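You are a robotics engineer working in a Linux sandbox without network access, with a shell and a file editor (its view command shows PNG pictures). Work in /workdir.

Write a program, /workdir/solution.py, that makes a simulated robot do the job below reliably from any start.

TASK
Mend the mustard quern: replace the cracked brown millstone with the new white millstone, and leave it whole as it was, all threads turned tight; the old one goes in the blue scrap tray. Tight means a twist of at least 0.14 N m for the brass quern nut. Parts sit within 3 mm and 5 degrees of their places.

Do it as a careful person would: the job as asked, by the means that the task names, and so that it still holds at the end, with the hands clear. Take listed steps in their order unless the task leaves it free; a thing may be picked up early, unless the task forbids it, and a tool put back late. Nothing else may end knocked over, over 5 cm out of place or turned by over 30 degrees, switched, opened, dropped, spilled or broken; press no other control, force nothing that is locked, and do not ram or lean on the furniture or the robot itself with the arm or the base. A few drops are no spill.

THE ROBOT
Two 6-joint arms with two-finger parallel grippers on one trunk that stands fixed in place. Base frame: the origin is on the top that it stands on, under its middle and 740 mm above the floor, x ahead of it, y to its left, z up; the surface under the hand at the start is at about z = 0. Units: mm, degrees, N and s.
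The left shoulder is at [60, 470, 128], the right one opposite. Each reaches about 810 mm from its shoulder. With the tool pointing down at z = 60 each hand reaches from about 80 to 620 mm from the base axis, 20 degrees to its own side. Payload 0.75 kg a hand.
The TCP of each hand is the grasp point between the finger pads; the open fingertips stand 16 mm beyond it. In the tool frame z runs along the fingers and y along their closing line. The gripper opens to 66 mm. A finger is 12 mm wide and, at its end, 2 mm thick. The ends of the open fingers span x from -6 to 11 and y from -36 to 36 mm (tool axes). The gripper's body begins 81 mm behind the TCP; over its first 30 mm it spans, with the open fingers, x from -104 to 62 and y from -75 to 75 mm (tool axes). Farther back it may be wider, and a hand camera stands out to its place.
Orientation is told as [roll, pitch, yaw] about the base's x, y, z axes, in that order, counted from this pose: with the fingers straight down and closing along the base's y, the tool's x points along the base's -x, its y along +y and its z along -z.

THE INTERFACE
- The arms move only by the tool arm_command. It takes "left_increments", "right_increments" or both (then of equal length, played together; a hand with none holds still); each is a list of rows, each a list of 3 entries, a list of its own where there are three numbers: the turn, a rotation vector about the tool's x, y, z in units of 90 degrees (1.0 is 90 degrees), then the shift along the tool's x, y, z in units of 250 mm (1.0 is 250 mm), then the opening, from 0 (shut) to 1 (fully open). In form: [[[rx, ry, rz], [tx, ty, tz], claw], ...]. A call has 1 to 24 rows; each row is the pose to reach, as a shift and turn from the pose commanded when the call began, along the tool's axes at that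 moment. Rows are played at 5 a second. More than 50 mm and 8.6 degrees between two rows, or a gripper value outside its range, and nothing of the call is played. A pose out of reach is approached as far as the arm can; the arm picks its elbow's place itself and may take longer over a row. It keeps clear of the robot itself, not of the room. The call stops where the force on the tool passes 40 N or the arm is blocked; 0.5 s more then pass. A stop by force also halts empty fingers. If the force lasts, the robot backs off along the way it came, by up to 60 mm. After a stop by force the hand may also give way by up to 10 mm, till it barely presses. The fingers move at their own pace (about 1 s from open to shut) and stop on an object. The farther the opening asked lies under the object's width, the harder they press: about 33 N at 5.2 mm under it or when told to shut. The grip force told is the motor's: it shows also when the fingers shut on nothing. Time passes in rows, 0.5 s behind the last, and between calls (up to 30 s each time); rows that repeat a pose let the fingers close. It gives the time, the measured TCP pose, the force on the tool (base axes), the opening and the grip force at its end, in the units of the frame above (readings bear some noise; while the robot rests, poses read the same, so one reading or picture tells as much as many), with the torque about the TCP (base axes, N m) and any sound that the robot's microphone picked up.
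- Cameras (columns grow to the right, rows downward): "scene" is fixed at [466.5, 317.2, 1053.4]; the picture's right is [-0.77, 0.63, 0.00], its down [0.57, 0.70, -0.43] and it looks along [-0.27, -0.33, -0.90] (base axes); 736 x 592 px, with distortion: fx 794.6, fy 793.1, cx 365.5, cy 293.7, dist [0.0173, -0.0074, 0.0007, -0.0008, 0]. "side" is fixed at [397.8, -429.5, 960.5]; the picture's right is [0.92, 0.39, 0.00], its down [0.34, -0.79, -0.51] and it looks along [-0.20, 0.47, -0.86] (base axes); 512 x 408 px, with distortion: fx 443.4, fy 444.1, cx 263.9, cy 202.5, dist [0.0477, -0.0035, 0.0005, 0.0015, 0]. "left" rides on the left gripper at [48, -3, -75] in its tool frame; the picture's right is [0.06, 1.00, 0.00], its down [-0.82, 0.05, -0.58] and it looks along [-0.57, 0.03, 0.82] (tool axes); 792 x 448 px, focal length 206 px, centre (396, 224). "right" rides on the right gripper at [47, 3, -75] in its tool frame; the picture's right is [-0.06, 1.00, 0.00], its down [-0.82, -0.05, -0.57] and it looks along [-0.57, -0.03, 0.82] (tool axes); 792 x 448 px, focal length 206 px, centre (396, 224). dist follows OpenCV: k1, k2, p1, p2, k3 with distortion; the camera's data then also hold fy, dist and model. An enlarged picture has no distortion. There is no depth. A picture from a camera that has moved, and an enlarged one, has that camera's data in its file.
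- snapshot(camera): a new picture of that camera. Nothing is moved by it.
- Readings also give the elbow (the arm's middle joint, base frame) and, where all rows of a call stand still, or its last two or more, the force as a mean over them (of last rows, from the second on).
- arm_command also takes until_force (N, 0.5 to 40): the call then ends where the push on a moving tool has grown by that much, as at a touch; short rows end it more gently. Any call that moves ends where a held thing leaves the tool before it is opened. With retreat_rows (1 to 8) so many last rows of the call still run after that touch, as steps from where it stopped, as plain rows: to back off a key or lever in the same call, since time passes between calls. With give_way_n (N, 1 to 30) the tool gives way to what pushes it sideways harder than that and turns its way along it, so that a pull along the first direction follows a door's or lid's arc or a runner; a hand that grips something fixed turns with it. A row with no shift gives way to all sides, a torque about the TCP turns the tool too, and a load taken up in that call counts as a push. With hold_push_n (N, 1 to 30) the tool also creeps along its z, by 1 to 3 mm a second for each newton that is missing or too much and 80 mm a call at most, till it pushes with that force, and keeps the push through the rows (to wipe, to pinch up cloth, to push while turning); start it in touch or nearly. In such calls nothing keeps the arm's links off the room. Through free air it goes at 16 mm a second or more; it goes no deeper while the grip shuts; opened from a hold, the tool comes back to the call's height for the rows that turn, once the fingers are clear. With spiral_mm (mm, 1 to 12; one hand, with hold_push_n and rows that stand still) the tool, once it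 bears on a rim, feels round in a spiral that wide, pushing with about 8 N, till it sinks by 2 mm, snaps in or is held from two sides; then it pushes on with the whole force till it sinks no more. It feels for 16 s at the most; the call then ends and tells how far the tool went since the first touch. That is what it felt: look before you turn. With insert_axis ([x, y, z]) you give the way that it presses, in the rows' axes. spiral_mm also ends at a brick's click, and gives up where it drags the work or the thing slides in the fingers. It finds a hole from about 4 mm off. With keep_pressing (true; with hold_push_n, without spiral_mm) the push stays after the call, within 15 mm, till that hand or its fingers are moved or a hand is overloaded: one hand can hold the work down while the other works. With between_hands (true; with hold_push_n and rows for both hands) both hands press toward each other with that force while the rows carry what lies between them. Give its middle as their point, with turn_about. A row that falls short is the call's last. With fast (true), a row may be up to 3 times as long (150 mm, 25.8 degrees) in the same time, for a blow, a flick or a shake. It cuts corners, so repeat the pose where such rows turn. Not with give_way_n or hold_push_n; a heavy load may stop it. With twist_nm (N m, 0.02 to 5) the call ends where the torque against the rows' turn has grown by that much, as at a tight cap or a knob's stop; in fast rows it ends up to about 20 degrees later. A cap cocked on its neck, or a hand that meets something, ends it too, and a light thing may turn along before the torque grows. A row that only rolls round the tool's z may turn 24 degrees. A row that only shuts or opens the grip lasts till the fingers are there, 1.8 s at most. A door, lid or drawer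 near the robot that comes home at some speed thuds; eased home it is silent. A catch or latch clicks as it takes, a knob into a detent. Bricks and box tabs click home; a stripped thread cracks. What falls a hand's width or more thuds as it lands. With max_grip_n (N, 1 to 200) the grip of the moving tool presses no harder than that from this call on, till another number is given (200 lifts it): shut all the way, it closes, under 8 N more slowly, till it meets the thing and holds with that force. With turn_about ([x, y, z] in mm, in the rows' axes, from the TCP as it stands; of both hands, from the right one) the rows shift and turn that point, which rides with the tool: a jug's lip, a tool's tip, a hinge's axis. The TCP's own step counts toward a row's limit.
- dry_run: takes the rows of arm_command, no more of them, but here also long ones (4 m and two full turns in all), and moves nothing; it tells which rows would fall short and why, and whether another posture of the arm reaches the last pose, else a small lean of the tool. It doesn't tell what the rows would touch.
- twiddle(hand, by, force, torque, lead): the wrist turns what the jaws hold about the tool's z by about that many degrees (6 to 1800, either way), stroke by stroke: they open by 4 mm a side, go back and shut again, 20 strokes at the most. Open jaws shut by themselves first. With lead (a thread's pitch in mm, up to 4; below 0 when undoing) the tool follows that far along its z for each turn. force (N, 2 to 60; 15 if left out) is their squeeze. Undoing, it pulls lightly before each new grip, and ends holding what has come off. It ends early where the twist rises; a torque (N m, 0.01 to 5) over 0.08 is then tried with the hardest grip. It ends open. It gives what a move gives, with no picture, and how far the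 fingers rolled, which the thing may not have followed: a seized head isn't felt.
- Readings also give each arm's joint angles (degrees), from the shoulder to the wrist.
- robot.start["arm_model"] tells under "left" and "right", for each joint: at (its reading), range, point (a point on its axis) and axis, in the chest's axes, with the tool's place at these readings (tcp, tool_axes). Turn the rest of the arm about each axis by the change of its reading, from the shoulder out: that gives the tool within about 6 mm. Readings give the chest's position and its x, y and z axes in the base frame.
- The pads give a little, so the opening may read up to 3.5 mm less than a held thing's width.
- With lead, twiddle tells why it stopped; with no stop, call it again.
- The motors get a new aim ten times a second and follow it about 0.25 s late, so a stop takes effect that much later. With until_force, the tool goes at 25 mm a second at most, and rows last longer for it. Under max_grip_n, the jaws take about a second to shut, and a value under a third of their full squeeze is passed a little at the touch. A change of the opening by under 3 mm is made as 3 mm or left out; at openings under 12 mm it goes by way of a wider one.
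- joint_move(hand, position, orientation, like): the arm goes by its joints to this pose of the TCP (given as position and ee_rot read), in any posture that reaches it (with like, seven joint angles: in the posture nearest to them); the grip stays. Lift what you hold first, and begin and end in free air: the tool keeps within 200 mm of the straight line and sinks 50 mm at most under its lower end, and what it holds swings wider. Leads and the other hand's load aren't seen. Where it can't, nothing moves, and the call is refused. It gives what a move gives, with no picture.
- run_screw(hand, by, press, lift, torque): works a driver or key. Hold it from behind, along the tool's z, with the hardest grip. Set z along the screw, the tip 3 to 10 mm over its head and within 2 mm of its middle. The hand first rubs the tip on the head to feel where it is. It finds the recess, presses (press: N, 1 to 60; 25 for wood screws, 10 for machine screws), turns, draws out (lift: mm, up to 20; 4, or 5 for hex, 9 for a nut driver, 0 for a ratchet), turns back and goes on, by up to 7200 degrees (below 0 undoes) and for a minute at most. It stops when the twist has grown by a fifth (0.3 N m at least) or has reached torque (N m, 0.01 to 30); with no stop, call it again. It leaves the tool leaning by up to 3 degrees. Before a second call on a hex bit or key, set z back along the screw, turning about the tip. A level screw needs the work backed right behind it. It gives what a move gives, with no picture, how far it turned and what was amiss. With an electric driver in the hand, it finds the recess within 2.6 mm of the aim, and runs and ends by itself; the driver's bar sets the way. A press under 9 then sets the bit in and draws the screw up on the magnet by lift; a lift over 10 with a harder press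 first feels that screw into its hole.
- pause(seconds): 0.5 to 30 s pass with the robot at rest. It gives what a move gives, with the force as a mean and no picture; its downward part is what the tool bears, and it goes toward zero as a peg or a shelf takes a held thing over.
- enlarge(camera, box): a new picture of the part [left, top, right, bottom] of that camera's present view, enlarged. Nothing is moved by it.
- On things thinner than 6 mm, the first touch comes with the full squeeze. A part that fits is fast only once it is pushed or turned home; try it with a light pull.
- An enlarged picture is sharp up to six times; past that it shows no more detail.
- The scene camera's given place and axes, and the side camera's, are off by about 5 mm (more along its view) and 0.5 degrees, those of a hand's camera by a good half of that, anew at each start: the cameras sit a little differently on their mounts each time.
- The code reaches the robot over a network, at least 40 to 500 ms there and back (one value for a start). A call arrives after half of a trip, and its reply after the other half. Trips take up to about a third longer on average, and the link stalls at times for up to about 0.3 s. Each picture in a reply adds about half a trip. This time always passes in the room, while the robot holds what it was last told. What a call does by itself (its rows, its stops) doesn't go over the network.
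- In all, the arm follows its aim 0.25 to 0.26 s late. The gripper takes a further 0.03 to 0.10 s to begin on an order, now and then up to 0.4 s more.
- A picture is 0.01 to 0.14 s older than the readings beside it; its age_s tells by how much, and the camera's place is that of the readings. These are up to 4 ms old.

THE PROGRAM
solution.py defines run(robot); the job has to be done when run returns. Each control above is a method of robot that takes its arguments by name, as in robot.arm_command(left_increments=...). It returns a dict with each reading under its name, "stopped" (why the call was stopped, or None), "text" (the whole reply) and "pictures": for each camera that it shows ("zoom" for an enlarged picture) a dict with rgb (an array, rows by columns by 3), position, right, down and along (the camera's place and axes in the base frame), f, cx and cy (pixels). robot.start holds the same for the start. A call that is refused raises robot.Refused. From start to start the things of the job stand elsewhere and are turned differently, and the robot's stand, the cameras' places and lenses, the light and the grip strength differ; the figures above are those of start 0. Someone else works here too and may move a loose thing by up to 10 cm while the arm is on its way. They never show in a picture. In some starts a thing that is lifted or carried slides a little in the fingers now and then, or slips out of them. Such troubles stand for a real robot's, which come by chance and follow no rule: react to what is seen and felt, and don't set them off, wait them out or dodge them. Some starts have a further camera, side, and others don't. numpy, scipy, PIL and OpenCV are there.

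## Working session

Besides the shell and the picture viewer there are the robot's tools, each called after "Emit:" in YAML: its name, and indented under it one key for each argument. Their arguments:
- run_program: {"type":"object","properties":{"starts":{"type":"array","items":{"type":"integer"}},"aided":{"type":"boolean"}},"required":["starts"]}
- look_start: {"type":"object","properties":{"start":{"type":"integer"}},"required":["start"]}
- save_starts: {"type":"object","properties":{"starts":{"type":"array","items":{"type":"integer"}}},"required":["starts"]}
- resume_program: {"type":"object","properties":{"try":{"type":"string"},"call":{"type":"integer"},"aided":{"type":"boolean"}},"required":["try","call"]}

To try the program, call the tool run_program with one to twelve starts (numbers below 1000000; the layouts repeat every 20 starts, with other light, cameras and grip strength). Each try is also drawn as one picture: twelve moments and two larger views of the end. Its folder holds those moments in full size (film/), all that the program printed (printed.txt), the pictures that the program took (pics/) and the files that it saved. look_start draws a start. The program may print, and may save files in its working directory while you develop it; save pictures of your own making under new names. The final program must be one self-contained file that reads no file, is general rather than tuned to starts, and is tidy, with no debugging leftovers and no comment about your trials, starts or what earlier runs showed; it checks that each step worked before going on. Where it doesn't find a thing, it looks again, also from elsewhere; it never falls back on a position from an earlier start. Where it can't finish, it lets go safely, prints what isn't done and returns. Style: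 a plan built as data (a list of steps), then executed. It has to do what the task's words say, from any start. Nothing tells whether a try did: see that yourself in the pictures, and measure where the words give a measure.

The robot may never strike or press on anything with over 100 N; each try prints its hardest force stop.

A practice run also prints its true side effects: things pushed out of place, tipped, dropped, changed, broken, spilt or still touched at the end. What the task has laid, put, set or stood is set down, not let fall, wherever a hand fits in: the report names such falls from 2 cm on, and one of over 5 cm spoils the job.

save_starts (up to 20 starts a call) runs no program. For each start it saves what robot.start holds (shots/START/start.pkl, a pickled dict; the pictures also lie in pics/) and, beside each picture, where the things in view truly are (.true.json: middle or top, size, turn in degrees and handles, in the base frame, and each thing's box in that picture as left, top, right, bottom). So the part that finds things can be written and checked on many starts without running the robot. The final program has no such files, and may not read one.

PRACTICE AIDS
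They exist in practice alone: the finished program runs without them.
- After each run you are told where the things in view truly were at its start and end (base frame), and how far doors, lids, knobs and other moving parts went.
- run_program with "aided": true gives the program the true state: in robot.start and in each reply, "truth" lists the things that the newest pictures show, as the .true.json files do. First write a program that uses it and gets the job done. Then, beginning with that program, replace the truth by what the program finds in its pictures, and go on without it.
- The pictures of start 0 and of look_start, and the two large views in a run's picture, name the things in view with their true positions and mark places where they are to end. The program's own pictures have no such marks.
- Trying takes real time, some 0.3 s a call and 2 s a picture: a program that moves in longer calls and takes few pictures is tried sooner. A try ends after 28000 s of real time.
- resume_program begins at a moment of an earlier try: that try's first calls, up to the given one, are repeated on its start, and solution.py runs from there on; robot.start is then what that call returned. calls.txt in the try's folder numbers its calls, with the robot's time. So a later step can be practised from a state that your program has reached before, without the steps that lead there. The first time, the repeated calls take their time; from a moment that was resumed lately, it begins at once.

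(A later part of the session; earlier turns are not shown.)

```bash
cd /workdir; cat dev/a_geo.py dev/devlog.py dev/b_table.py; cat build.sh
```

```text
"""Replace the cracked millstone of the mustard quern.

The scene camera maps the table's grain and finds the things on it. The hand cameras locate
themselves on that map, which calibrates the arms, and measure every part before it is gripped
and again in the fingers. The job itself is the list that make_plan() returns.
"""
import cv2
import numpy as np
from scipy.optimize import least_squares
from scipy.spatial.transform import Rotation

# ---------------------------------------------------------------- geometry

X, Y, Z = np.eye(3)
DOWN = np.diag([-1.0, 1.0, -1.0])
norm = np.linalg.norm


def turn(vector):
    """Rotation matrix of a rotation vector in degrees."""
    return cv2.Rodrigues(np.radians(np.asarray(vector, float)))[0]


def turn_of(matrix):
    """Rotation vector in degrees of a rotation matrix or a pose."""
    return Rotation.from_matrix(matrix[:3, :3]).as_rotvec(degrees=True)


def pose(place=(0, 0, 0), axes=None):
    result = np.eye(4)
    result[:3, 3] = place
    if axes is not None:
        result[:3, :3] = axes
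    return result


def inverse(frame):
    return pose(-frame[:3, :3].T @ frame[:3, 3], frame[:3, :3].T)


def carry(frame, points):
    """Points given in a frame, in that frame's parent."""
    return np.asarray(points, float) @ frame[:3, :3].T + frame[:3, 3]


def moved(frame, shift=(0, 0, 0), vector=(0, 0, 0)):
    """The frame shifted, and turned about its own origin, both in its parent's axes."""
    return pose(frame[:3, 3] + shift, turn(vector) @ frame[:3, :3])


def gap(start, end):
    """Shift and turn that lead from one frame to another, in their parent's axes."""
    return end[:3, 3] - start[:3, 3], turn_of(end[:3, :3] @ start[:3, :3].T)


def between(start, end, share):
    shift, vector = gap(start, end)
    return moved(start, shift * share, vector * share)


def heading(degrees):
    return np.array([np.cos(np.radians(degrees)), np.sin(np.radians(degrees)), 0.0])


def bearing(vector):
    return float(np.degrees(np.arctan2(vector[1], vector[0])))


def wrap(degrees, period=360.0):
    return (degrees + period / 2) % period - period / 2


def tilt_of(frame):
    return float(np.degrees(np.arccos(np.clip(frame[2, 2], -1, 1))))


def upright(place, yaw=0.0):
    return pose(place, turn(Z * yaw))


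def pointing_down(place, yaw=0.0):
    return pose(place, turn(Z * yaw) @ DOWN)


def blur(image, sigma):
    return cv2.GaussianBlur(np.asarray(image, np.float32), (0, 0), sigma)


def disc(radius):
    size = 2 * int(round(radius)) + 1
    return cv2.getStructuringElement(cv2.MORPH_ELLIPSE, (size, size))


def sample(image, pixels):
    """Bilinear samples of an image; zero outside it."""
    pixels = np.asarray(pixels, np.float32)
    grid = pixels if pixels.ndim == 3 else pixels[None]
    values = cv2.remap(image, grid[..., 0], grid[..., 1], cv2.INTER_LINEAR)
    return values if pixels.ndim == 3 else values[0]


class View:
    """A picture with its camera; frame is the camera's pose (right, down, along)."""

    def __init__(self, picture):
        self.rgb = np.asarray(picture["rgb"], np.float32)
        axes = np.array([picture["right"], picture["down"], picture["along"]], float).T
        self.frame = pose(picture["position"], Rotation.from_matrix(axes).as_matrix())
        self.focal = np.array([picture["f"], picture.get("fy", picture["f"])], float)
        self.centre = np.array([picture["cx"], picture["cy"]], float) - 0.5
        self.dist = np.array(picture.get("dist", np.zeros(5)), float)
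        self.size = np.array(self.rgb.shape[1::-1])
        self.clear = np.ones(self.rgb.shape[:2], np.float32)

    @property
    def place(self):
        return self.frame[:3, 3]

    def project(self, points, frame=None):
        local = carry(inverse(self.frame if frame is None else frame), points)
        depth = np.maximum(local[..., 2], 1e-3)
        x, y = np.clip(local[..., 0] / depth, -20, 20), np.clip(local[..., 1] / depth, -20, 20)
        if self.dist.any():
            k1, k2, p1, p2, k3 = self.dist
            r = np.minimum(x * x + y * y, 1.5)
            gain = 1 + r * (k1 + r * (k2 + r * k3))
            x, y = (x * gain + 2 * p1 * x * y + p2 * (r + 2 * x * x),
                    y * gain + 2 * p2 * x * y + p1 * (r + 2 * y * y))
        return np.stack([x, y], -1) * self.focal + self.centre

    def inside(self, pixels, margin=0):
        return np.all((pixels >= margin) & (pixels <= self.size - 1 - margin), axis=-1)

    def scale_at(self, point):
        """Pixels to the millimetre at a point."""
        return self.focal[0] / max(float((point - self.place) @ self.frame[:3, 2]), 1.0)
import pickle, time
np.set_printoptions(precision=2,suppress=True,linewidth=220)
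_LOG=open('log.txt','a'); _VIEWS=[]
def log(*a):
    print(*[round(x,2) if isinstance(x,float) else x for x in a],file=_LOG,flush=True)
def keep_view(v):
    _VIEWS.append(1)
    pickle.dump(dict(png=cv2.imencode('.png',v.rgb.astype(np.uint8))[1],frame=v.frame,focal=v.focal,centre=v.centre,dist=v.dist,clear=cv2.imencode('.png',v.clear.astype(np.uint8))[1]),open('view%03d.pkl'%len(_VIEWS),'wb'))
    log('  view',len(_VIEWS))


# ---------------------------------------------------------------- the table's grain

def tint(rgb):
    """Log ratios red/green and blue/green, which do not change with the brightness."""
    logs = np.log(rgb + 6.0)
    return np.stack([logs[..., 0] - logs[..., 1], logs[..., 2] - logs[..., 1]], -1)


def table_colour(view):
    """The table's colour in a picture: that of the commonest green."""
    rgb = blur(view.rgb, 2)[::3, ::3].reshape(-1, 3)
    tints = tint(rgb)
    green = (rgb[:, 1] > 45) & (tints.sum(1) < -0.22) & (tints.max(1) < 0.12) & (tints.min(1) > -0.75)
    if green.sum() < 50:
        return np.array([90.0, 130.0, 105.0])
    middle = np.median(tints[green], axis=0)
    for _ in range(3):
        near = green & (norm(tints - middle, axis=1) < 0.12)
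        if near.sum() < 25:
            return np.median(rgb[green], axis=0)
        middle = tints[near].mean(0)
    return np.median(rgb[near], axis=0)


def table_mask(view, colour):
    rgb = blur(view.rgb, 1.2)
    change = tint(rgb) - tint(colour)
    return ((norm(change, axis=-1) < 0.2) & (change.sum(-1) < 0.25)
            & (rgb[..., 1] > 0.35 * colour[1])).astype(np.float32) * view.clear


class TableMap:
    """The grain of the table top from above, one cell to the millimetre."""

    LOW, HIGH = np.array([-200, -620]), np.array([720, 620])
    PATCH = 24

    def __init__(self):
        x, y = np.meshgrid(*(np.arange(a, b, dtype=float) for a, b in zip(self.LOW, self.HIGH)), indexing="ij")
        self.points = np.stack([x, y, np.zeros_like(x)], -1)
        self.total = np.zeros(x.shape, np.float32)
        self.weight = np.zeros(x.shape, np.float32)

    def flatten(self, view, mask):
        """The picture's grain laid on the map, and how much each cell of it can be trusted."""
        pixels = view.project(self.points).astype(np.float32)
        across = np.gradient(pixels, axis=0), np.gradient(pixels, axis=1)
        area = np.abs(across[0][..., 0] * across[1][..., 1] - across[0][..., 1] * across[1][..., 0])
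        detail = area / (np.sqrt((across[0] ** 2).sum(-1) + (across[1] ** 2).sum(-1)) + 1e-6)
        seen = ((sample(mask, pixels) > 0.99) & (detail > 0.22)).astype(np.uint8)
        seen = cv2.erode(cv2.morphologyEx(seen, cv2.MORPH_CLOSE, disc(2)), disc(5)).astype(np.float32)
        light = np.log(view.rgb @ np.float32([0.3, 0.45, 0.25]) + 5)
        light = np.where(area > 3, sample(blur(light, 1.0), pixels), sample(light, pixels))
        grain = (blur(light * seen, 1.1) / (blur(seen, 1.1) + 1e-4)
                 - blur(light * seen, 4) / (blur(seen, 4) + 1e-4)) * seen
        grain /= np.sqrt(blur(grain ** 2, 6) / (blur(seen, 6) + 1e-4) + 2e-5)
        return np.clip(grain, -2.5, 2.5), seen * np.minimum(area, 3)

    def add(self, view):
        grain, trust = self.flatten(view, table_mask(view, table_colour(view)))
        self.total += grain * trust
        self.weight += trust

    def matches(self, grain, trust, reach, spacing):
        """Rows of (cell in the picture, cell on the map, likeness) for patches of the grain."""
        known = self.total / (self.weight + 1e-6)
        half, found = self.PATCH, []
        share = cv2.blur(((trust > 0) & (self.weight > 0)).astype(np.float32), (2 * half, 2 * half))
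        edge = half + reach
        for i in range(edge, grain.shape[0] - edge, spacing):
            for j in range(edge, grain.shape[1] - edge, spacing):
                if share[i, j] < 0.4:
                    continue
                patch = grain[i - half:i + half, j - half:j + half]
                power = patch ** 2
                score = cv2.matchTemplate(known[i - edge:i + edge, j - edge:j + edge], patch, cv2.TM_CCORR)
                score /= power.sum() + 1e-6
                a, b = np.unravel_index(np.argmax(score), score.shape)
                if min(a, b) == 0 or max(a, b) == 2 * reach or score[a, b] < 0.2:
                    continue
                shift = np.array([a + peak_offset(*score[a - 1:a + 2, b]), b + peak_offset(*score[a, b - 1:b + 2])])
                cells = np.arange(-half, half)
                middle = np.array([i, j]) + np.array([power.sum(1) @ cells, power.sum(0) @ cells]) / power.sum()
                found.append([*middle, *(middle + shift - reach), score[a, b]])
        return np.array(found).reshape(-1, 5)

    def locate(self, view, reach):
        """Correct view.frame by the grain. Returns the fit's information matrix, or None."""
        mask, guess, information = table_mask(view, table_colour(view)), view.frame, None
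        for _ in range(6):
            found = self.matches(*self.flatten(view, mask), reach, 20)
            keep = None
            if len(found) >= 10:
                keep = cv2.findHomography(found[:, :2], found[:, 2:4], cv2.RANSAC,
                                          2.5 if reach > 8 else 1.2, maxIters=20000)[1]
            if keep is None or keep.sum() < 10:
                break
            found = found[keep.ravel() > 0]
            ground = np.zeros((len(found), 1))
            pixels = view.project(np.hstack([found[:, :2] + self.LOW, ground]))
            points = np.hstack([found[:, 2:4] + self.LOW, ground])
            rays = np.hstack([(pixels - view.centre) / view.focal, ground + 1])

            def misfit(change):
                frame = moved(view.frame, change[:3], change[3:])
                along = rays @ frame[:3, :3].T
                hits = frame[:3, 3] - along * (frame[2, 3] / np.minimum(along[:, 2:], -1e-3))
                return ((hits - points)[:, :2] * (np.minimum(found[:, 4:], 0.8) / 0.6) ** 2).ravel()

            fit = least_squares(misfit, np.zeros(6), loss="soft_l1", f_scale=0.3)
            view.frame = moved(view.frame, fit.x[:3], fit.x[3:])
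            travel = np.median(norm(found[:, 2:4] - found[:, :2], axis=1))
            if travel < 1.0 and keep.mean() > 0.5:
                information = fit.jac.T @ fit.jac / (6 * max(np.mean(fit.fun ** 2), 0.01))
                self.last = (len(found), keep.mean(), np.sqrt(np.mean(fit.fun ** 2)), np.median(found[:, 4]))  # DEV
                break
            reach = 20 if reach > 20 else 6
        if information is None:
            view.frame = guess
        return information


def peak_offset(before, at, after):
    """Where a parabola through three neighbouring values peaks."""
    return np.clip(0.5 * (before - after) / np.minimum(before - 2 * at + after, -1e-9), -0.5, 0.5)
#!/bin/sh
# build.sh tail.py : dev build (with logging)
cd /workdir; cat dev/a_geo.py dev/devlog.py $(ls dev/[b-h]_*.py) "$@" > solution.py
```

```bash
cd /workdir; cat dev/c_shapes.py dev/d_kin.py
```

```text
# ---------------------------------------------------------------- shapes and their outlines

def unit(vectors):
    return vectors / np.maximum(norm(vectors, axis=-1, keepdims=True), 1e-9)


def circle(radius, height, middle=(0.0, 0.0), spacing=2.5):
    """Points and tangents of a level circle."""
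    angles = np.linspace(0, 2 * np.pi, max(12, int(2 * np.pi * radius / spacing)), endpoint=False)
    out = np.stack([np.cos(angles), np.sin(angles), 0 * angles], 1)
    return out * radius + [*middle, height], np.cross(Z, out)


def line(start, end, spacing=2.5):
    start, end = np.asarray(start, float), np.asarray(end, float)
    count = max(2, int(norm(end - start) / spacing))
    shares = (np.arange(count)[:, None] + 0.5) / count
    return start + shares * (end - start), np.tile(unit(end - start), (count, 1))


def rod_flanks(start, end, radius, eye, spacing=2.5):
    """The two outlines of a round rod as seen from the eye."""
    start, end = np.asarray(start, float), np.asarray(end, float)
    axis = unit(end - start)
    toward = eye - start - axis * ((eye - start) @ axis)
    if norm(toward) < 1.5 * radius:
        return []
    share = radius / norm(toward)
    front, side = unit(toward) * share, np.cross(axis, unit(toward)) * np.sqrt(1 - share ** 2)
    return [line(start + radius * (front + s * side), end + radius * (front + s * side), spacing) for s in (-1, 1)]


class Turned:
    """A solid of revolution about z, standing on z = 0.

    section: its outline as (radius, height); rims: the circles that show as edges;
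    walls: (radius, from, to) of the cylinders whose flanks show.
    """

    CELL = 0.25

    def __init__(self, section, rims, walls, spacing=2.5):
        self.section = np.array(section, float)
        self.rims, self.walls, self.spacing = rims, walls, spacing
        self.radius, self.height = self.section.max(0)
        grid = np.zeros((np.array([self.height, self.radius]) / self.CELL).astype(int) + 9, np.uint8)
        cv2.fillPoly(grid, [np.round(self.section / self.CELL + [0, 4]).astype(np.int32)], 1)
        self.solid = cv2.erode(grid, disc(2)) > 0

    def contains(self, points):
        column = np.minimum(norm(points[..., :2], axis=-1) / self.CELL + 0.5, self.solid.shape[1] - 1)
        row = np.clip(points[..., 2] / self.CELL + 4.5, 0, self.solid.shape[0] - 1)
        return self.solid[row.astype(int), column.astype(int)]

    def outlines(self, eye):
        curves = [circle(radius, height, spacing=self.spacing) for radius, height in self.rims]
        for radius, low, high in self.walls:
            curves += rod_flanks(Z * low, Z * high, radius, eye, self.spacing)
        return curves


class Stone(Turned):
    """A millstone: a disc with a black hub and six feed holes."""

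    def __init__(self):
        super().__init__([(5, 0), (50, 0), (50, 26), (14, 26), (14, 42), (5, 42)],
                         [(50, 0), (50, 26), (14, 26), (14, 42), (5, 42)], [(50, 0, 26), (14, 26, 42)])

    def outlines(self, eye):
        return super().outlines(eye) + [circle(4, 26, 21 * heading(a)[:2]) for a in range(0, 360, 60)]


class Wheel(Turned):
    """The hand wheel: hub, rim, three spokes and a knob that lies on +x."""

    RIM, TUBE, LEVEL, KNOB, TOP = 50.5, 4.0, 29.5, 6.5, 64.0

    def __init__(self):
        super().__init__([(4.5, 0), (14, 0), (14, 36), (4.5, 36)], [(14, 36), (4.5, 36)], [(14, 0, 36)])
        self.radius, self.height = self.RIM + self.KNOB, self.TOP

    def contains(self, points):
        rim = np.hypot(norm(points[..., :2], axis=-1) - self.RIM, points[..., 2] - self.LEVEL) < self.TUBE - 0.5
        knob = ((np.hypot(points[..., 0] - self.RIM, points[..., 1]) < self.KNOB - 0.5)
                & (points[..., 2] > self.LEVEL) & (points[..., 2] < self.TOP - 0.5))
        return super().contains(points) | rim | knob

    def outlines(self, eye):
        middles, along = circle(self.RIM, self.LEVEL)
        across = unit(np.cross(along, eye - middles))
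        curves = [(middles + s * self.TUBE * across, along) for s in (-1, 1)]
        for angle in (0, 120, 240):
            curves += rod_flanks(heading(angle) * 16 + Z * self.LEVEL, heading(angle) * 46 + Z * self.LEVEL, 2.5, eye)
        curves += rod_flanks([self.RIM, 0, 37], [self.RIM, 0, self.TOP - 2], self.KNOB, eye)
        return curves + super().outlines(eye)


class Fingers:
    """The two fingers at one opening, in the tool's frame."""

    def __init__(self, opening):
        self.half = opening / 2

    def contains(self, points):
        return np.zeros(points.shape[:-1], bool)

    def corners(self, side):
        """One finger's outline as the hand camera sees it, from the root of its pad round the tip."""
        corners = np.array([[-12.7, 0, -50], [-1.2, 0, 15.5], [8.8, 0, 15.5], [8.8, 2, 15.5], [19.3, 18.4, -30]])
        return (corners + Y * self.half) * [1, side, 1]

    def outlines(self, eye):
        return [line(corners[i], corners[i + 1], spacing) for corners in (self.corners(-1), self.corners(1))
                for i, spacing in ((0, 2.0), (1, 0.7), (3, 2.0))]

    def free_sight(self, view, tool):
        """The pixels of a hand camera's picture that the gripper does not cover."""
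        clear = np.ones(view.rgb.shape[:2], np.uint8)
        for side in (-1, 1):
            root = np.array([[24, 24, -34], [28, 50, -46], [28, 150, -60], [-100, 150, -80], [-40, 0, -80]])
            corners = np.vstack([self.corners(side), (root + Y * self.half) * [1, side, 1]])
            cv2.fillPoly(clear, [view.project(carry(tool, corners)).astype(np.int32)], 0)
        return cv2.erode(clear, disc(2 + view.focal[0] / 200)).astype(np.float32)


STONE, WHEEL = Stone(), Wheel()
COVER = Turned([(52, 0), (54.5, 0), (54.5, 43), (53.5, 45), (20.5, 45), (20.5, 59), (35.5, 74), (32.5, 76),
                (17.5, 60), (17.5, 42), (52, 42)],
               [(54.5, 0), (54, 44), (20.5, 45), (35.5, 74), (32.5, 76), (17.5, 60)], [(54.5, 0, 43)])
NUT = Turned([(4, 0), (14, 0), (14, 14), (4, 14)], [(13.8, 0), (13.8, 14), (4.5, 14)], [(13.8, 0, 14)], 1.0)
BASE = Turned([(0, 0), (80, 0), (80, 6), (68, 6), (66, 35), (50, 35), (50, 48), (4, 48), (4, 136), (0, 136)],
              [(80, 6), (66, 35), (50, 48), (3.5, 136)], [(4, 48, 134)], 2.0)


def hidden(points, eye, shape, frame):
    """Which points the shape at that frame hides from the eye."""
    back = inverse(frame)
    points, eye = carry(back, points), carry(back, eye)
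    steps = np.concatenate([np.arange(1.0, 12, 1.0), np.arange(12, 170, 2.0)])
    return shape.contains(points[:, None] + unit(eye - points)[:, None] * steps[:, None]).any(1)


class EdgeProbe:
    """The edge strength of one picture along the normals of a shape's outlines."""

    STEP = 0.5

    def __init__(self, view, shape, frame, others, reach):
        curves = shape.outlines(carry(inverse(frame), view.place))
        points = carry(frame, np.vstack([c[0] for c in curves]))
        tangents = np.vstack([c[1] for c in curves]) @ frame[:3, :3].T
        pixels = view.project(points)
        keep = view.inside(pixels, 4) & (sample(view.clear, pixels) > 0.99)
        for other, where in [(shape, frame), *others]:
            keep[keep] = ~hidden(points[keep], view.place, other, where)
        self.count = int(keep.sum())
        if not self.count:
            return
        points, pixels = points[keep], pixels[keep]
        self.group = np.concatenate([np.full(len(c[0]), i) for i, c in enumerate(curves)])[keep]  # DEV
        self.points, self.pixels = points, pixels  # DEV
        along = unit(view.project(points + 0.1 * tangents[keep]) - pixels)
        normals = np.stack([-along[:, 1], along[:, 0]], 1)
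        self.normals = normals  # DEV
        slopes = np.stack([((view.project(points + 0.1 * axis) - pixels) * normals).sum(1) * 10
                           for axis in (X, Y, Z)], 1)
        self.jacobian = np.hstack([slopes, np.radians(np.cross(points - frame[:3, 3], slopes))])
        self.scale = view.scale_at(points.mean(0))
        span = int((reach * self.scale + 3) / self.STEP)
        self.offsets = np.arange(-span, span + 1) * self.STEP
        spots = pixels[:, None] + normals[:, None] * self.offsets[:, None]
        soft = blur(np.sqrt(view.rgb + 12), 0.8)
        rise = sum(sample(soft, spots + (normals + s * along)[:, None]) - sample(soft, spots - (normals - s * along)[:, None])
                   for s in (-1.5, 0, 1.5)) / 3
        strength = np.sqrt((rise ** 2).sum(-1) + 2 * ((rise - rise.mean(-1, keepdims=True)) ** 2).sum(-1))
        strength *= view.inside(spots, 3) & (sample(view.clear, spots) > 0.99)
        before, at, after = strength[:, :-2], strength[:, 1:-1], strength[:, 2:]
        self.peaks = self.offsets[1:-1] + self.STEP * peak_offset(before, at, after)
        self.worth = np.where((at > before) & (at >= after) & (at > 0.35), at / (at + 1.5), 0.0)

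    def support(self, changes, width):
        """How much edge lies under the outlines for each of several small changes of the pose."""
        table = cv2.dilate(self.worth.astype(np.float32), np.ones((1, 2 * int(width * self.scale) + 1)))
        table = cv2.GaussianBlur(table, (0, 1), max(1.0, width * self.scale))
        columns = np.round((changes @ self.jacobian.T - self.offsets[1]) / self.STEP).astype(int)
        return table[np.arange(self.count), np.clip(columns, 0, table.shape[1] - 1)].sum(1)

    def pulls(self, change, width):
        """For each outline point: the offset of the edge it belongs to, and a weight."""
        sigma = max(width * self.scale, 0.8)
        expected = self.jacobian @ change
        weights = self.worth ** 2 * np.exp(-0.5 * ((self.peaks - expected[:, None]) / sigma) ** 2)
        best = weights.argmax(1)
        rows = np.arange(self.count)
        near = (np.abs(self.peaks[rows, best] - expected) < 1.5 * sigma) & (self.worth[rows, best] > 0)
        return self.peaks[rows, best], weights[rows, best] / (0.3 + (0.25 * self.scale) ** 2), near


def fit_outline(shape, frame, views, freedom, others=(), reach=4.0):
    """Move a shape till its outlines lie on the pictures' edges.

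    freedom: how far each of x, y, z and the turns about them may be off (mm, degrees).
    Returns the frame and the share of its visible outline that lies on an edge.
    """
    freedom, start, share = np.maximum(np.array(freedom, float), 1e-3), frame, 0.0
    for attempt, widths in enumerate(((1.2, 0.9, 0.7), (0.9, 0.7, 0.5, 0.5), (0.5, 0.4, 0.4))):
        probes = [EdgeProbe(view, shape, frame, others, reach + 2 if attempt == 0 else 2.5) for view in views]
        probes = [probe for probe in probes if probe.count >= 15]
        if not probes:
            return start, 0.0
        so_far, change = np.concatenate(gap(start, frame)), np.zeros(6)
        if attempt == 0:
            trials = np.random.default_rng(0).uniform(-1, 1, (3000, 6)) * np.minimum(freedom, reach)
            trials[0] = 0
            change = trials[np.argmax(sum(probe.support(trials, 0.8) for probe in probes))]
        for width in np.repeat(widths, 3):
            normal, right, hits = np.diag(freedom ** -2), -so_far / freedom ** 2, []
            for probe in probes:
                offsets, weights, near = probe.pulls(change, width)
                normal = normal + probe.jacobian.T @ (probe.jacobian * weights[:, None])
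                right = right + probe.jacobian.T @ (offsets * weights)
                hits.append(near)
            change = np.linalg.solve(normal, right)
        frame, share = moved(frame, change[:3], change[3:]), float(np.concatenate(hits).mean())
    return frame, share


# ---------------------------------------------------------------- kinematics and calibration

JOINTS = [0, 1, 3, 4, 5, 6]


class Chain:
    """The nominal kinematics of one arm, from the robot's own arm model."""

    def __init__(self, start, side):
        model = start["arm_model"][side]
        chest = np.array(start["chest position"], float)
        self.at = np.array(model["at"], float)[JOINTS]
        self.limits = np.array(model["range"], float)[JOINTS]
        self.points = np.array(model["point"], float)[JOINTS] + chest
        self.axes = unit(np.array(model["axis"], float)[JOINTS])
        self.tool = pose(model["tcp"] + chest, Rotation.from_matrix(np.array(model["tool_axes"]).T).as_matrix())
        self.shoulder = self.points[1]

    def solve(self, angles):
        """The tool's pose, and each joint's point and axis."""
        frame, points, axes = np.eye(4), [], []
        for point, axis, change in zip(self.points, self.axes, angles - self.at):
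            points.append(carry(frame, point))
            axes.append(frame[:3, :3] @ axis)
            rotation = turn(axis * change)
            frame = frame @ pose(point - rotation @ point, rotation)
        return frame @ self.tool, np.array(points), np.array(axes)

    def jacobian(self, angles):
        tool, points, axes = self.solve(angles)
        return tool, np.vstack([np.radians(np.cross(axes, tool[:3, 3] - points)).T, axes.T])

    def invert(self, goal, angles):
        """Joint angles near the given ones that reach the goal, or None."""
        angles = np.array(angles, float)
        for _ in range(40):
            tool, jacobian = self.jacobian(angles)
            error = np.concatenate(gap(tool, goal))
            if norm(error) < 0.01:
                return angles
            step = np.linalg.solve(jacobian.T @ jacobian + 1e-4 * np.eye(6), jacobian.T @ error)
            angles += step * min(1.0, 15 / np.abs(step).max())
        return None

    def allows(self, angles):
        return (angles is not None and bool(np.all(np.abs(angles - self.limits.mean(1)) < np.ptp(self.limits, axis=1) / 2 - 4))
                and angles[2] > 22 and angles[4] > 12)


class Calibration:
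    """Where a hand truly is on the table map for given joint readings: a Kalman filter over the
    joints' zero errors, their sag, the hand camera's seat and the map's offset and scale."""

    SPREAD = np.array([1.2, 1, 1, 3, 3, 3, 0.4, 0.4, 0.6, 0.3, 0.3, 0.3, 15, 15, 1, 0.5, 0.4, 0.4, 0.5, 0.5, 0.8])
    NOISE = np.array([0.35, 0.35, 0.35, 0.09, 0.09, 0.09])

    def __init__(self, chain, mount):
        self.chain, self.mount = chain, mount
        self.state, self.covariance = np.zeros(len(self.SPREAD)), np.diag(self.SPREAD ** 2)
        self.rest = np.zeros(3), np.zeros(3)
        self.sightings = 0

    def model(self, angles, load, state):
        tool, points, axes = self.chain.solve(angles)
        levers = np.cross(tool[:3, 3] - points, -Z)
        moments = (levers * axes).sum(1) / 300
        errors = state[:6].copy()
        errors[1:3] += moments[1:3] * (state[16:18] + load * state[18:20])
        errors[3:5] += moments[3:5] * load * state[20]
        tool = self.chain.solve(angles + errors)[0]
        tool[:3, 3] = (tool[:3, 3] + state[12:15]) * (1 + state[15] / 100)
        return tool

    def seat(self, state):
        return pose(state[6:9], turn(state[9:12])) @ self.mount

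    def tool(self, angles, load):
        return moved(self.model(angles, load, self.state), *self.rest)

    def camera(self, angles, load):
        return self.tool(angles, load) @ self.seat(self.state)

    def angles_for(self, goal, angles, load):
        """The joint readings at which the hand is truly at the goal, or None."""
        for _ in range(4):
            shift, vector = gap(self.tool(angles, load), goal)
            angles = self.chain.invert(moved(self.chain.solve(angles)[0], shift, vector), angles)
            if angles is None:
                return None
        return angles

    def learn(self, angles, load, camera, information):
        """Take in one located picture. A picture that contradicts the others is refused."""
        def misfit(state):
            return np.concatenate(gap(self.model(angles, load, state) @ self.seat(state), camera))

        noise, state = np.linalg.inv(information) + np.diag(self.NOISE ** 2), self.state
        for _ in range(3):
            error = misfit(state)
            slopes = np.stack([(error - misfit(state + step)) * 100 for step in np.eye(len(state)) / 100], 1)
            news = error + slopes @ (state - self.state)
            weight = np.linalg.inv(slopes @ self.covariance @ slopes.T + noise)
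            gain = self.covariance @ slopes.T @ weight
            state = self.state + gain @ news
        self.news = news, news @ weight @ news  # DEV
        if news @ weight @ news > 400:
            return False
        self.state, self.covariance = state, self.covariance - gain @ slopes @ self.covariance
        floor = np.diag(self.NOISE ** 2)
        left = floor @ np.linalg.solve(noise, misfit(state))
        modelled = self.model(angles, load, state)
        seen = moved(modelled @ self.seat(state), left[:3], left[3:]) @ inverse(self.seat(state))
        self.rest = gap(modelled, seen)
        self.sightings += 1
        return True
```

```bash
cd /workdir; cat dev/e_arm.py dev/f_find.py dev/x4.py dev/viz.py sv.py
```

```text
# ---------------------------------------------------------------- one arm

class Trouble(Exception):
    """A step did not work out; it may be tried again."""


class Arm:
    """One arm, commanded in true poses on the table map."""

    OPENING = 66.0
    BAND = np.array([0.18, 0.65, 0.35, 0.12, 0.25, 0.12])

    def __init__(self, robot, side, table):
        self.robot, self.side, self.table = robot, side, table
        self.sign = 1 if side == "left" else -1
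        self.chain = Chain(robot.start, side)
        self.take(robot.start)
        self.sent = pose(self.read_pose[:3, 3] + 3 * Z, turn(Z * round(robot.start[f"{side}_ee_rot"][2])) @ DOWN)
        self.claw, self.load = 1.0, 0.0
        self.bias, self.band = np.zeros(6), self.BAND.copy()
        self.nominal_mount = inverse(self.read_pose) @ View(robot.start["pictures"][side]).frame
        self.calibration = Calibration(self.chain, self.nominal_mount)

    # ---- readings

    def take(self, reply):
        self.reply = reply
        axes = Rotation.from_euler("xyz", reply[f"{self.side}_ee_rot"], degrees=True).as_matrix() @ DOWN
        self.read_pose = pose(reply[f"{self.side}_position"], axes)
        angles = np.array(reply[f"{self.side}_joint angles"], float)[JOINTS]
        exact = self.chain.invert(self.read_pose, angles)
        self.angles = angles if exact is None else exact
        self.width = float(reply[f"{self.side}_gripper_width"])
        self.force = np.array(reply[f"{self.side}_contact_force"], float)
        return reply

    @property
    def tool(self):
        return self.calibration.tool(self.angles, self.load)

    @property
    def lead(self):
        """How far each joint's command lies ahead of its reading."""
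        return np.linalg.solve(self.chain.jacobian(self.angles)[1], np.concatenate(gap(self.read_pose, self.sent)))

    # ---- pictures

    def seat_camera(self):
        """Find the hand camera's true seat from the fingers' outline."""
        view = View(self.robot.snapshot(camera=self.side)["pictures"][self.side])
        view.frame, frame = self.nominal_mount, pose()
        for reach in (7, 3):
            frame, share = fit_outline(Fingers(self.width), frame, [view], [4, 4, 5, 0.25, 0.25, 0.25], reach=reach)
        if share > 0.8:
            self.calibration.mount = inverse(frame) @ self.nominal_mount
        log('seat', self.side, frame[:3, 3], turn_of(frame), share)  # DEV
        return share > 0.8

    def placed(self, picture):
        view = View(picture)
        angles = self.chain.invert(view.frame @ inverse(self.nominal_mount), self.angles)
        if angles is not None:
            self.angles, self.read_pose = angles, self.chain.solve(angles)[0]
        view.frame = self.calibration.camera(self.angles, self.load)
        view.clear = Fingers(self.width).free_sight(view, self.tool)
        return view

    def look(self, locate=True):
        """A hand camera picture with its true pose; locating it also improves the calibration."""
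        picture = self.robot.snapshot(camera=self.side)["pictures"][self.side]
        view = self.placed(picture)
        if locate:
            information = self.table.locate(view, 15 if self.calibration.sightings > 1 else 70)
            if information is not None:
                self.calibration.learn(self.angles, self.load, view.frame, information)
                log('  look', self.side, 'news', *self.calibration.news, np.array(self.table.last), 'rest', *self.calibration.rest)  # DEV
            else: log('  look FAILED')  # DEV
            view = self.placed(picture)
        keep_view(view)  # DEV
        return view

    # ---- motion

    def play(self, poses, claws=None, **options):
        """Send commanded poses as rows. Returns False where the arm stopped or fell short."""
        claws = [self.claw] * len(poses) if claws is None else claws
        for first in range(0, len(poses), 24):
            back = inverse(self.sent)
            steps = [back @ frame for frame in poses[first:first + 24]]
            rows = [[(turn_of(step) / 90).tolist(), (step[:3, 3] / 250).tolist(), float(claw)]
                    for step, claw in zip(steps, claws[first:])]
            reply = self.take(self.robot.arm_command(**{f"{self.side}_increments": rows}, **options))
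            self.claw = rows[-1][2]
            self.sent = poses[first + len(rows) - 1]
            short = any("out of reach" in key for key in reply)
            if reply["stopped"] or short: log('  STOP', reply['stopped'], [reply[k] for k in reply if 'reach' in k])  # DEV
            if reply["stopped"] or short:
                self.sent = self.read_pose
                return False
        return True

    def track(self, goal, step):
        """Joint readings along the straight line to a true pose, easing in and out; None if out of reach."""
        start = self.tool
        shift, vector = gap(start, goal)
        count = int(np.ceil(max(1, 1.5 * norm(shift) / step, 1.5 * norm(vector) / 6.5, np.sqrt(norm(shift)) / 1.5)))
        angles, path = self.angles, []
        for share in np.arange(1, count + 1) / count:
            angles = self.calibration.angles_for(between(start, goal, share ** 2 * (3 - 2 * share)), angles, self.load)
            if not self.chain.allows(angles):
                return None
            path.append(angles)
        return path

    def command_for(self, angles, push=0.0):
        """The pose to command so that the joints reach these angles, pushing through their friction."""
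        return self.chain.solve(angles + self.bias + self.band * push)[0]

    def move(self, goal, step=32.0, claw=None, learn=True, **options):
        """Move straight to a true pose. Returns False where the arm was stopped on the way."""
        path = self.track(goal, step)
        if path is None:
            raise Trouble(f"the {self.side} arm cannot reach {np.round(goal[:3, 3])}")
        if claw is not None:
            self.claw = claw
        furthest = self.angles
        push, poses = np.zeros(6), []
        for angles in path:
            going = np.abs(angles - furthest) > 0.07
            push, furthest = np.where(going, np.sign(angles - furthest), push), np.where(going, angles, furthest)
            poses.append(self.command_for(angles, push))
        poses += [poses[-1]] * 2 + [self.command_for(path[-1])]
        if not self.play(poses, **options):
            return False
        if learn:
            short = np.clip(path[-1] - self.angles, -1.5, 1.5)
            self.bias += 0.5 * short
            self.band = np.clip(self.band + 0.15 * short * push, 0.6 * self.BAND, 3 * self.BAND)
        return True

    def settle(self, goal, tolerance=0.9, tries=5, **options):
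        """Move to a true pose and correct till the hand is within the tolerance of it."""
        for _ in range(tries):
            if not self.move(goal, **options):
                return False
            shift, vector = gap(goal, self.tool)
            log('    settle', self.reply['time_s'], shift, vector, 'F', self.force, 'b', self.bias)  # DEV
            if norm(shift * [1, 1, 0.6]) < tolerance and norm(vector) < max(0.6, tolerance):
                break
        return True

    def grip(self, opening, **options):
        """Open or shut the fingers where the hand is."""
        self.claw = opening / self.OPENING
        self.play([self.sent] * 3, **options)


# ---------------------------------------------------------------- finding things by colour

def above(values, limit, softness=0.08):
    return np.clip((values - limit) / (2 * softness) + 0.5, 0, 1)


def colour_maps(view):
    """How much each pixel looks like each colour, judged against the table's own."""
    if not hasattr(view, "maps"):
        colour, rgb = table_colour(view), blur(view.rgb, 0.7)
        warm, cool = np.moveaxis(tint(rgb) - tint(colour), -1, 0)
        light = np.log((rgb[..., 1] + 6) / (colour[1] + 6))
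        grey = above(warm, 0.09, 0.04) * above(-warm, -0.42) * above(cool, 0.02, 0.04) * above(-cool, -0.4)
        view.maps = {
            "table": table_mask(view, colour),
            "red": above(warm, 0.72, 0.12) * above(cool, -0.32),
            "yellow": above(warm, 0.14) * above(-cool, 0.28),
            "brown": above(warm, 0.33) * above(-warm, -0.85) * above(cool, -0.4) * above(-cool, -0.12),
            "white": grey * above(light, 0.12, 0.12),
            "black": grey * above(-light, 0.45, 0.15),
            "blue": above(cool - warm, 0.45, 0.12) * above(cool, 0.3),
        }
        view.maps = {name: np.asarray(values, np.float32) for name, values in view.maps.items()}
    return view.maps


def plan_view(view, image, height, low, high, cell):
    """An image of the view resampled on a level grid; also the grid's points and what of it is seen."""
    x, y = np.meshgrid(np.arange(low[0], high[0], cell), np.arange(low[1], high[1], cell), indexing="ij")
    points = np.stack([x, y, np.full_like(x, height)], -1).astype(float)
    pixels = view.project(points)
    seen = (sample(view.clear, pixels) > 0.99).astype(np.float32)
    return sample(image, pixels) * seen, points, seen


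def find_round(view, rings, foot, low, high):
    """The place where rings of colour fit best, and their fit (1 is perfect).

    rings: (colour, inner radius, outer radius, height above the foot, weight).
    """
    cell, total, maps = 2.0, 0.0, colour_maps(view)
    for colour, inner, outer, height, weight in rings:
        values, points, seen = plan_view(view, maps[colour], foot + height, np.subtract(low, 70), np.add(high, 70), cell)
        radii = np.hypot(*np.ogrid[-35:36, -35:36]) * cell
        kernel = ((radii >= inner) & (radii <= outer)).astype(np.float32)
        kernel /= kernel.sum()
        share = np.maximum(cv2.filter2D(seen, -1, kernel, borderType=cv2.BORDER_CONSTANT), 0.7 if weight > 0 else 0.3)
        total = total + weight * cv2.filter2D(values, -1, kernel, borderType=cv2.BORDER_CONSTANT) / share
    total = blur(total, 0.8)[35:-35, 35:-35]
    best = np.unravel_index(np.argmax(total), total.shape)
    return np.array([*points[35:-35, 35:-35][best][:2], foot]), float(total[best])


def wheel_yaw(view, frame):
    """The direction of the wheel's knob from the spokes' red and the knob's pale wood."""
    angles = np.arange(0.0, 360.0, 1.5)
    out = np.stack([heading(a) for a in angles])[:, None]
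    maps = colour_maps(view)

    def mean_along(colour, offsets):
        pixels = view.project(carry(frame, offsets))
        seen = sample(view.clear, pixels)
        return ((sample(maps[colour], pixels) * seen).sum(1) + 0.15) / (seen.sum(1) + 1)

    spokes = mean_along("red", out * np.arange(22.0, 44.0, 2)[:, None] + Z * WHEEL.LEVEL)
    spokes = (spokes + np.roll(spokes, 80) + np.roll(spokes, 160)) / 3
    stem = out * WHEEL.RIM + np.arange(38.0, 63.0, 3)[:, None] * Z
    knob = 1 - np.minimum(1, mean_along("red", stem) + mean_along("table", stem) + mean_along("blue", stem)
                          + mean_along("black", stem) + 0.7 * mean_along("yellow", stem))
    first = int(np.argmax(spokes[:80] + 0.5 * (np.roll(spokes, 1) + np.roll(spokes, -1))[:80]))
    return angles[first::80], knob[first::80]


WHEEL_RINGS = [("red", 48, 53, 30, 1.0), ("red", 59, 64, 30, -0.6), ("red", 36, 42, 30, -0.4)]
NUT_RINGS = [("yellow", 5, 12, 14, 0.7), ("table", 24, 32, 4, 0.3), ("yellow", 19, 30, 14, -0.6)]
COVER_RINGS = [("yellow", 38, 51, 45, 0.6), ("yellow", 20, 34, 70, 0.4), ("yellow", 60, 68, 30, -0.7)]
WHITE_RINGS = [("white", 30, 47, 26, 0.85), ("black", 0, 11, 40, 0.15), ("white", 56, 68, 26, -0.9)]
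BROWN_RINGS = [("brown", 30, 47, 26, 0.85), ("black", 0, 11, 40, 0.15), ("brown", 54, 62, 26, -0.3)]
def run(robot):
    T={t['name']:t for t in robot.start['truth']}
    q=np.array(T['brass quern nut']['centre']);q[2]=0
    side='left' if q[1]>0 else 'right'
    M=TableMap()
    arms={h:Arm(robot,h,M) for h in ('left','right')}
    for a in arms.values(): a.move(pointing_down([330,a.sign*440,290]))
    sc=View(robot.snapshot(camera='scene')['pictures']['scene'])
    for x in (0,368):
        for y in (0,296):
            M.add(View(robot.enlarge(camera='scene',box=[x,y,x+368,y+296])['pictures']['zoom']))
    a=arms[side];sg=a.sign
    def txt(t):
        r=a.reply;log(t,r['time_s'],'tool',a.tool[:3,3],'w',a.width,r[side+'_gripper_force'],'F',a.force,r[side+'_ft_torque'],r['stopped'],[l for l in r['text'].split('\n') if not l.startswith(('left_','right_','chest','time'))])
    def zoom(p,half=75):
        c=sc.project(p);h=half*sc.scale_at(p)
        v=View(robot.enlarge(camera='scene',box=[int(c[0]-h*1.24),int(c[1]-h),int(c[0]+h*1.24),int(c[1]+h)])['pictures']['zoom']);keep_view(v);return v
    def truth():
        r=robot.snapshot(camera='scene');log('TRUTH',[(t['name'][:9],t['centre'],t['yaw'],t['tilt']) for t in r['truth'] if 'centre' in t and 'leaf' not in t['name'] and 'tray' not in t['name']])
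    q,s=find_round(sc,WHEEL_RINGS,90,[60,-300],[450,300]);log('wheel',q,s);q[2]=0
    a.move(pointing_down(q+[100,sg*200,200]));a.seat_camera();a.look()
    a.move(pointing_down(q+[100,sg*200,100],-sg*50));a.look()
    a.move(pointing_down(q+[100,sg*200,200]))
    a.move(pointing_down(q+[0,0,200]),claw=44/66);a.look()
    a.settle(pointing_down(q+[0,0,180]));v=a.look()
    N,s=fit_outline(NUT,upright(q+126*Z),[v],[5,5,1,0,0,0],reach=6);log('nut',N[:3,3],s);q=N[:3,3]*[1,1,0]
    ang,kn=wheel_yaw(v,upright(q+90*Z));log(ang,kn)
    W,s=fit_outline(WHEEL,upright(q+90*Z,ang[np.argmax(kn)]),[v],[1,1,1,0,0,4],[(NUT,N)]);log('wheel',W[:3,3],turn_of(W),s)
    a.settle(pointing_down(q+[0,0,165]));a.settle(pointing_down(q+[0,0,144]),tries=2);txt('at nut');a.look()
    for i in range(4):
        a.take(robot.twiddle(hand=side,by=-720,force=25,lead=-1.25));txt('twiddle');log(a.reply[side+'_ee_rot']);truth()
        if a.width<30: break
    a.look();zoom(q+120*Z)
def draw(view,things,mag=1,crop=None):
    im=np.ascontiguousarray((255*(np.clip(view.rgb,0,255)/255)**.8).astype(np.uint8)[...,::-1])
    im=cv2.resize(im,None,fx=mag,fy=mag,interpolation=cv2.INTER_CUBIC);allp=[]
    for i,(sh,fr) in enumerate(things):
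        p=EdgeProbe(view,sh,fr,[t for j,t in enumerate(things) if j!=i],2)
        if p.count:
            allp.append(p.pixels)
            for x in p.pixels: cv2.circle(im,tuple(((x+.5)*mag*16-8).astype(int)),16,[(255,255,0),(255,0,255),(0,255,0),(0,0,255)][i%4],-1,cv2.LINE_AA,4)
    if crop and allp:
        a=np.vstack(allp);c=((a.min(0)+a.max(0))/2*mag).astype(int)
        im=np.pad(im,((crop,crop),(crop,crop),(0,0)))[c[1]+crop//2:c[1]+crop//2+crop,c[0]+crop//2:c[0]+crop//2+crop]
    return im
def grid(ims,cols):
    ims=list(ims)
    h=max(i.shape[0] for i in ims);w=max(i.shape[1] for i in ims)
    ims=[np.pad(i,((0,h-i.shape[0]),(0,w-i.shape[1]),(0,0))) for i in ims]
    while len(ims)%cols: ims.append(ims[0]*0)
    return np.vstack([np.hstack(ims[i:i+cols]) for i in range(0,len(ims),cols)])
def refine_dims(shape,data):
    """data: list of (view,frame,others): per outline group solve radial and axial change"""
    G={}
    for v,fr,oth in data:
        p=EdgeProbe(v,shape,fr,oth,3)
        if not p.count: continue
        off,w,near=p.pulls(np.zeros(6),1.2)
        rad=unit((p.points-fr[:3,3])-np.outer((p.points-fr[:3,3])@fr[:3,2],fr[:3,2]))
        J=np.c_[(p.jacobian[:,:3]*rad).sum(1),p.jacobian[:,:3]@fr[:3,2]]
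        for g in set(p.group): k=p.group==g;G.setdefault(g,[]).append(np.c_[J[k],off[k],w[k],near[k]])
    for g in sorted(G):
        A=np.vstack(G[g]);w=np.sqrt(A[:,3]);x=np.linalg.solve((A[:,:2]*w[:,None]).T@(A[:,:2]*w[:,None])+np.eye(2)*.3,(A[:,:2]*w[:,None]).T@(A[:,2]*w))
        print('   ',g,len(A),'dr,dz',x.round(1),'near %.2f w %.2f'%(A[:,4].mean(),A[:,3].mean()))
np.set_printoptions(precision=2,suppress=True,linewidth=200)
def load_view(d,i):
    import pickle
    p=pickle.load(open(f'{d}/view{i:03d}.pkl','rb'));f=p['frame']
    v=View(dict(rgb=cv2.imdecode(p['png'],1),position=f[:3,3],right=f[:3,0],down=f[:3,1],along=f[:3,2],f=p['focal'][0],fy=p['focal'][1],cx=p['centre'][0]+.5,cy=p['centre'][1]+.5,dist=p['dist']))
    v.clear=cv2.imdecode(p['clear'],0).astype(np.float32);return v
import sys
for f in ('a_geo','b_table','c_shapes','viz'): exec(open(f'/workdir/dev/{f}.py').read())
# sv.py run cols n[:x0,y0,x1,y1[:mag]] ...  -> /tmp/m.png
ims=[]
for a in sys.argv[3:]:
    a=a.split(':');v=load_view(sys.argv[1],int(a[0]));im=draw(v,[])
    if len(a)>1 and a[1]: x0,y0,x1,y1=map(int,a[1].split(','));im=im[y0:y1,x0:x1]
    if len(a)>2: im=cv2.resize(im,None,fx=float(a[2]),fy=float(a[2]),interpolation=cv2.INTER_CUBIC)
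    im=np.ascontiguousarray(im);cv2.putText(im,a[0],(3,14),0,.5,(0,255,255));ims.append(im)
cv2.imwrite('/tmp/m.png',grid(ims,int(sys.argv[2])))
```

View /workdir/start0/pics/000_scene.png

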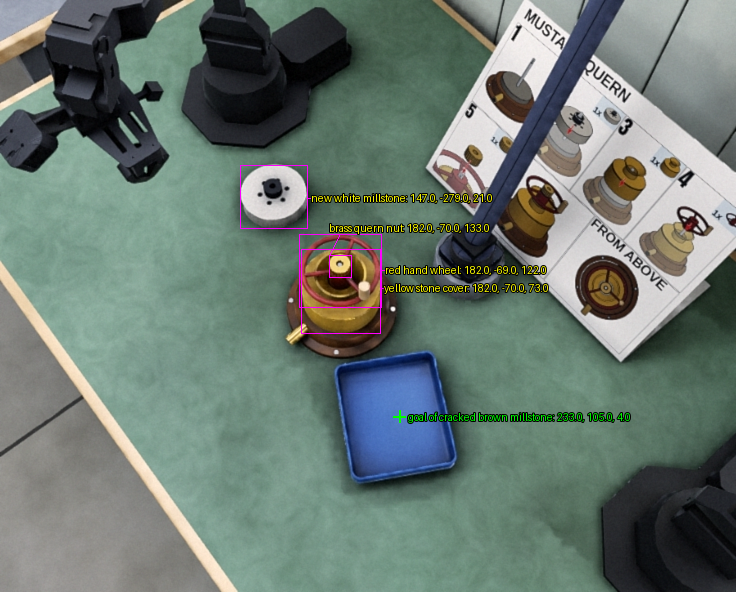

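```bash
cd /workdir; ls runs/008_start0 runs/008_start0/*/ shots/0 shots/0/pics; cat runs/008_start0/log.txt | cut -c1-400; cat shots/0/pics/000_scene.true.json | head -c 2500
```

```text
runs/008_start0:
calls.txt
film
film.png
log.txt
pics
printed.txt
solution.py
view001.pkl
view002.pkl
view003.pkl
view004.pkl
view005.pkl
view006.pkl
view007.pkl

runs/008_start0/film/:
00_0s.png
01_6s.png
02_11s.png
03_20s.png
04_26s.png
05_97s.png
06_97s.png
07_161s.png
08_232s.png
09_232s.png
10_306s.png
11_307s.png

runs/008_start0/pics/:
000_left.json
000_left.png
000_right.json
000_right.png
000_scene.json
000_scene.png
000_side.json
000_side.png
004_scene.json
004_scene.png
005_zoom.json
005_zoom.png
006_zoom.json
006_zoom.png
007_zoom.json
007_zoom.png
008_zoom.json
008_zoom.png
011_right.json
011_right.png
012_right.json
012_right.png
014_right.json
014_right.png
018_right.json
018_right.png
022_right.json
022_right.png
028_right.json
028_right.png
031_scene.json
031_scene.png
034_scene.json
034_scene.png
037_scene.json
037_scene.png
040_scene.json
040_scene.png
041_right.json
041_right.png
042_zoom.json
042_zoom.png

shots/0:
pics
start.pkl

shots/0/pics:
000_left.json
000_left.png
000_left.true.json
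000_right.json
000_right.png
000_right.true.json
000_scene.json
000_scene.png
000_scene.true.json
000_side.json
000_side.png
000_side.true.json
wheel [190. -74.  90.] 0.72
seat right [ 0.64  0.64 -0.59] [ 0.2  -0.05  0.02] 1.0
  look right news [18.73 -4.55 -0.29 -5.92  0.63  0.56] 5.41 [363.     1.     0.41   0.82] rest [ 0.01 -0.    0.01] [-0.01  0.    0.  ]
  view 1
  look right news [ 0.09 -1.1   0.45  0.07  0.03 -0.21] 3.46 [336.     0.99   0.41   0.81] rest [ 0.12 -0.24  0.12] [-0.02 -0.01 -0.06]
  view 2
  look right news [-3.4  -2.68 -0.5  -0.11  0.51  0.04] 6.51 [342.     0.95   0.44   0.79] rest [-0.1  -0.06 -0.13] [ 0.    0.1  -0.01]
  view 3
    settle 26.0 [ 0.29  1.05 -0.45] [-0.06 -0.03 -0.19] F [ 0.4 -1.2 -0.3] b [-0.08 -0.56 -0.24  0.05 -0.35  0.02]
    settle 27.4 [ 0.14 -0.16 -1.36] [-0.27 -0.12  0.02] F [0.4 1.5 0.3] b [-0.11 -0.64 -0.26  0.14 -0.37 -0.01]
  look right news [ 0.56  0.11 -0.25  0.03  0.09 -0.02] 2.05 [316.     1.     0.56   0.81] rest [ 0.17  0.07 -0.19] [ 0.02  0.05 -0.01]
  view 4
nut [191.85 -73.25 124.73] 0.97
[ 90. 210. 330.] [0.86 0.18 0.03]
wheel [191.99 -73.04  89.32] [-0.   -0.   90.56] 0.83
    settle 29.9 [-0.59  1.09  0.49] [ 0.26 -0.    0.27] F [-0.3  0.6 -0.4] b [-0.15 -0.63 -0.22  0.11 -0.29  0.09]
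    settle 31.2 [ 0.28 -0.22 -0.74] [ 0.07  0.08 -0.12] F [1.3 2.9 0.5] b [-0.11 -0.62 -0.32  0.06 -0.18  0.08]
    settle 33.3 [ 0.55 -0.53  0.95] [ 0.09  0.02 -0.1 ] F [-0.4  1.2  0.5] b [-0.05 -0.54 -0.34  0.04 -0.2   0.09]
    settle 34.7 [-0.77 -0.13  0.59] [ 0.   -0.11 -0.09] F [-0.3  0.9  1.6] b [-0.12 -0.48 -0.35  0.09 -0.22 -0.04]
at nut 34.7 tool [191.08 -73.37 144.59] w 43.9 0.1 F [-0.3  0.9  1.6] [-0.08, -0.05, -0.03] None ["right joints allow a turn about the tool's z of: [100.0, -250.0]"]
  look right news [ 0.09 -0.2  -0.17  0.04  0.05 -0.01] 0.75 [234.     1.     0.55   0.78] rest [ 0.   -0.06 -0.16] [ 0.03  0.03 -0.01]
  view 5
twiddle 97.2 tool [191.1  -73.25 144.02] w 42.2 0.1 F [-0.2  0.  -0.1] [-0.04, 0.04, -0.03] None ['fingers rolled: -623.0', 'strokes: 6']
[-4.7, 2.1, -131.0]
TRUTH [('new white', [147.0, -279.0, 21.0], 156.0, 0), ('yellow st', [182.0, -70.0, 73.0], 90.0, 0), ('red hand ', [182.0, -71.0, 122.0], -107.0, 0), ('brass que', [182.0, -70.0, 135.0], -20.0, 0), ('cracked b', [182.0, -70.0, 69.0], 90.0, 0)]
twiddle 160.7 tool [192.   -72.53 143.09] w 39.1 0.1 F [0.  0.5 0.5] [-0.08, 0.02, 0.0] None ['fingers rolled: -710.0', 'strokes: 5']
[-4.8, 1.1, -142.8]
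TRUTH [('new white', [147.0, -279.0, 21.0], 156.0, 0), ('yellow st', [182.0, -70.0, 73.0], 90.0, 0), ('red hand ', [182.0, -71.0, 122.0], -107.0, 0), ('brass que', [182.0, -70.0, 138.0], -30.0, 0), ('cracked b', [182.0, -70.0, 69.0], 90.0, 0)]
twiddle 231.6 tool [190.73 -73.43 144.81] w 59.3 0.0 F [-1.1  0.5  0.1] [-0.05, 0.03, 0.02] None ['fingers rolled: -720.0', 'strokes: 5']
[-4.5, 0.9, -141.4]
TRUTH [('new white', [147.0, -279.0, 21.0], 156.0, 0), ('yellow st', [182.0, -70.0, 73.0], 90.0, 0), ('red hand ', [183.0, -70.0, 122.0], -17.0, 0), ('brass que', [182.0, -70.0, 140.0], -29.0, 0), ('cracked b', [182.0, -70.0, 69.0], 90.0, 0)]
twiddle 305.7 tool [192.91 -74.82 146.64] w 59.3 0.0 F [-0.4 -0.3  0.4] [-0.03, 0.03, 0.01] None ['fingers rolled: -720.0', 'strokes: 5']
[-4.1, 1.0, -134.2]
TRUTH [('new white', [147.0, -279.0, 21.0], 156.0, 0), ('yellow st', [182.0, -70.0, 73.0], 90.0, 0), ('red hand ', [184.0, -70.0, 122.0], -20.0, 0), ('brass que', [185.0, -77.0, 141.0], -12.0, 51), ('cracked b', [182.0, -70.0, 69.0], 90.0, 0)]
  look right news [ 0.23 -0.27 -0.43 -0.28  0.09 -0.08] 4.4 [275.     0.96   0.38   0.79] rest [-0.04 -0.15 -0.13] [-0.08  0.02 -0.07]
  view 6
  view 7
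{"time_s": 0.0, "things": [{"name": "new white millstone", "centre": [147.0, -279.0, 21.0], "size": [100.0, 100.0, 42.0], "yaw": 156.0, "tilt": 0, "foot_top_z": [0.0, 42.0], "box": [240, 165, 307, 228]}, {"name": "yellow stone cover", "centre": [182.0, -70.0, 73.0], "size": [109.0, 109.0, 76.0], "yaw": 90.0, "tilt": 0, "foot_top_z": [35.0, 111.0], "box": [301, 249, 380, 333]}, {"name": "red hand wheel", "centre": [182.0, -69.0, 122.0], "size": [112.0, 110.0, 64.0], "yaw": 90.0, "tilt": 0, "foot_top_z": [90.0, 154.0], "box": [299, 234, 381, 307]}, {"name": "brass quern nut", "centre": [182.0, -70.0, 133.0], "size": [28.0, 28.0, 14.0], "yaw": 90.0, "tilt": 0, "foot_top_z": [126.0, 140.0], "box": [329, 255, 351, 277]}, {"name": "quern scrap", "top": [233.0, 105.0, 4.0], "size": [154.0, 134.0], "yaw": 60.0}]}
```

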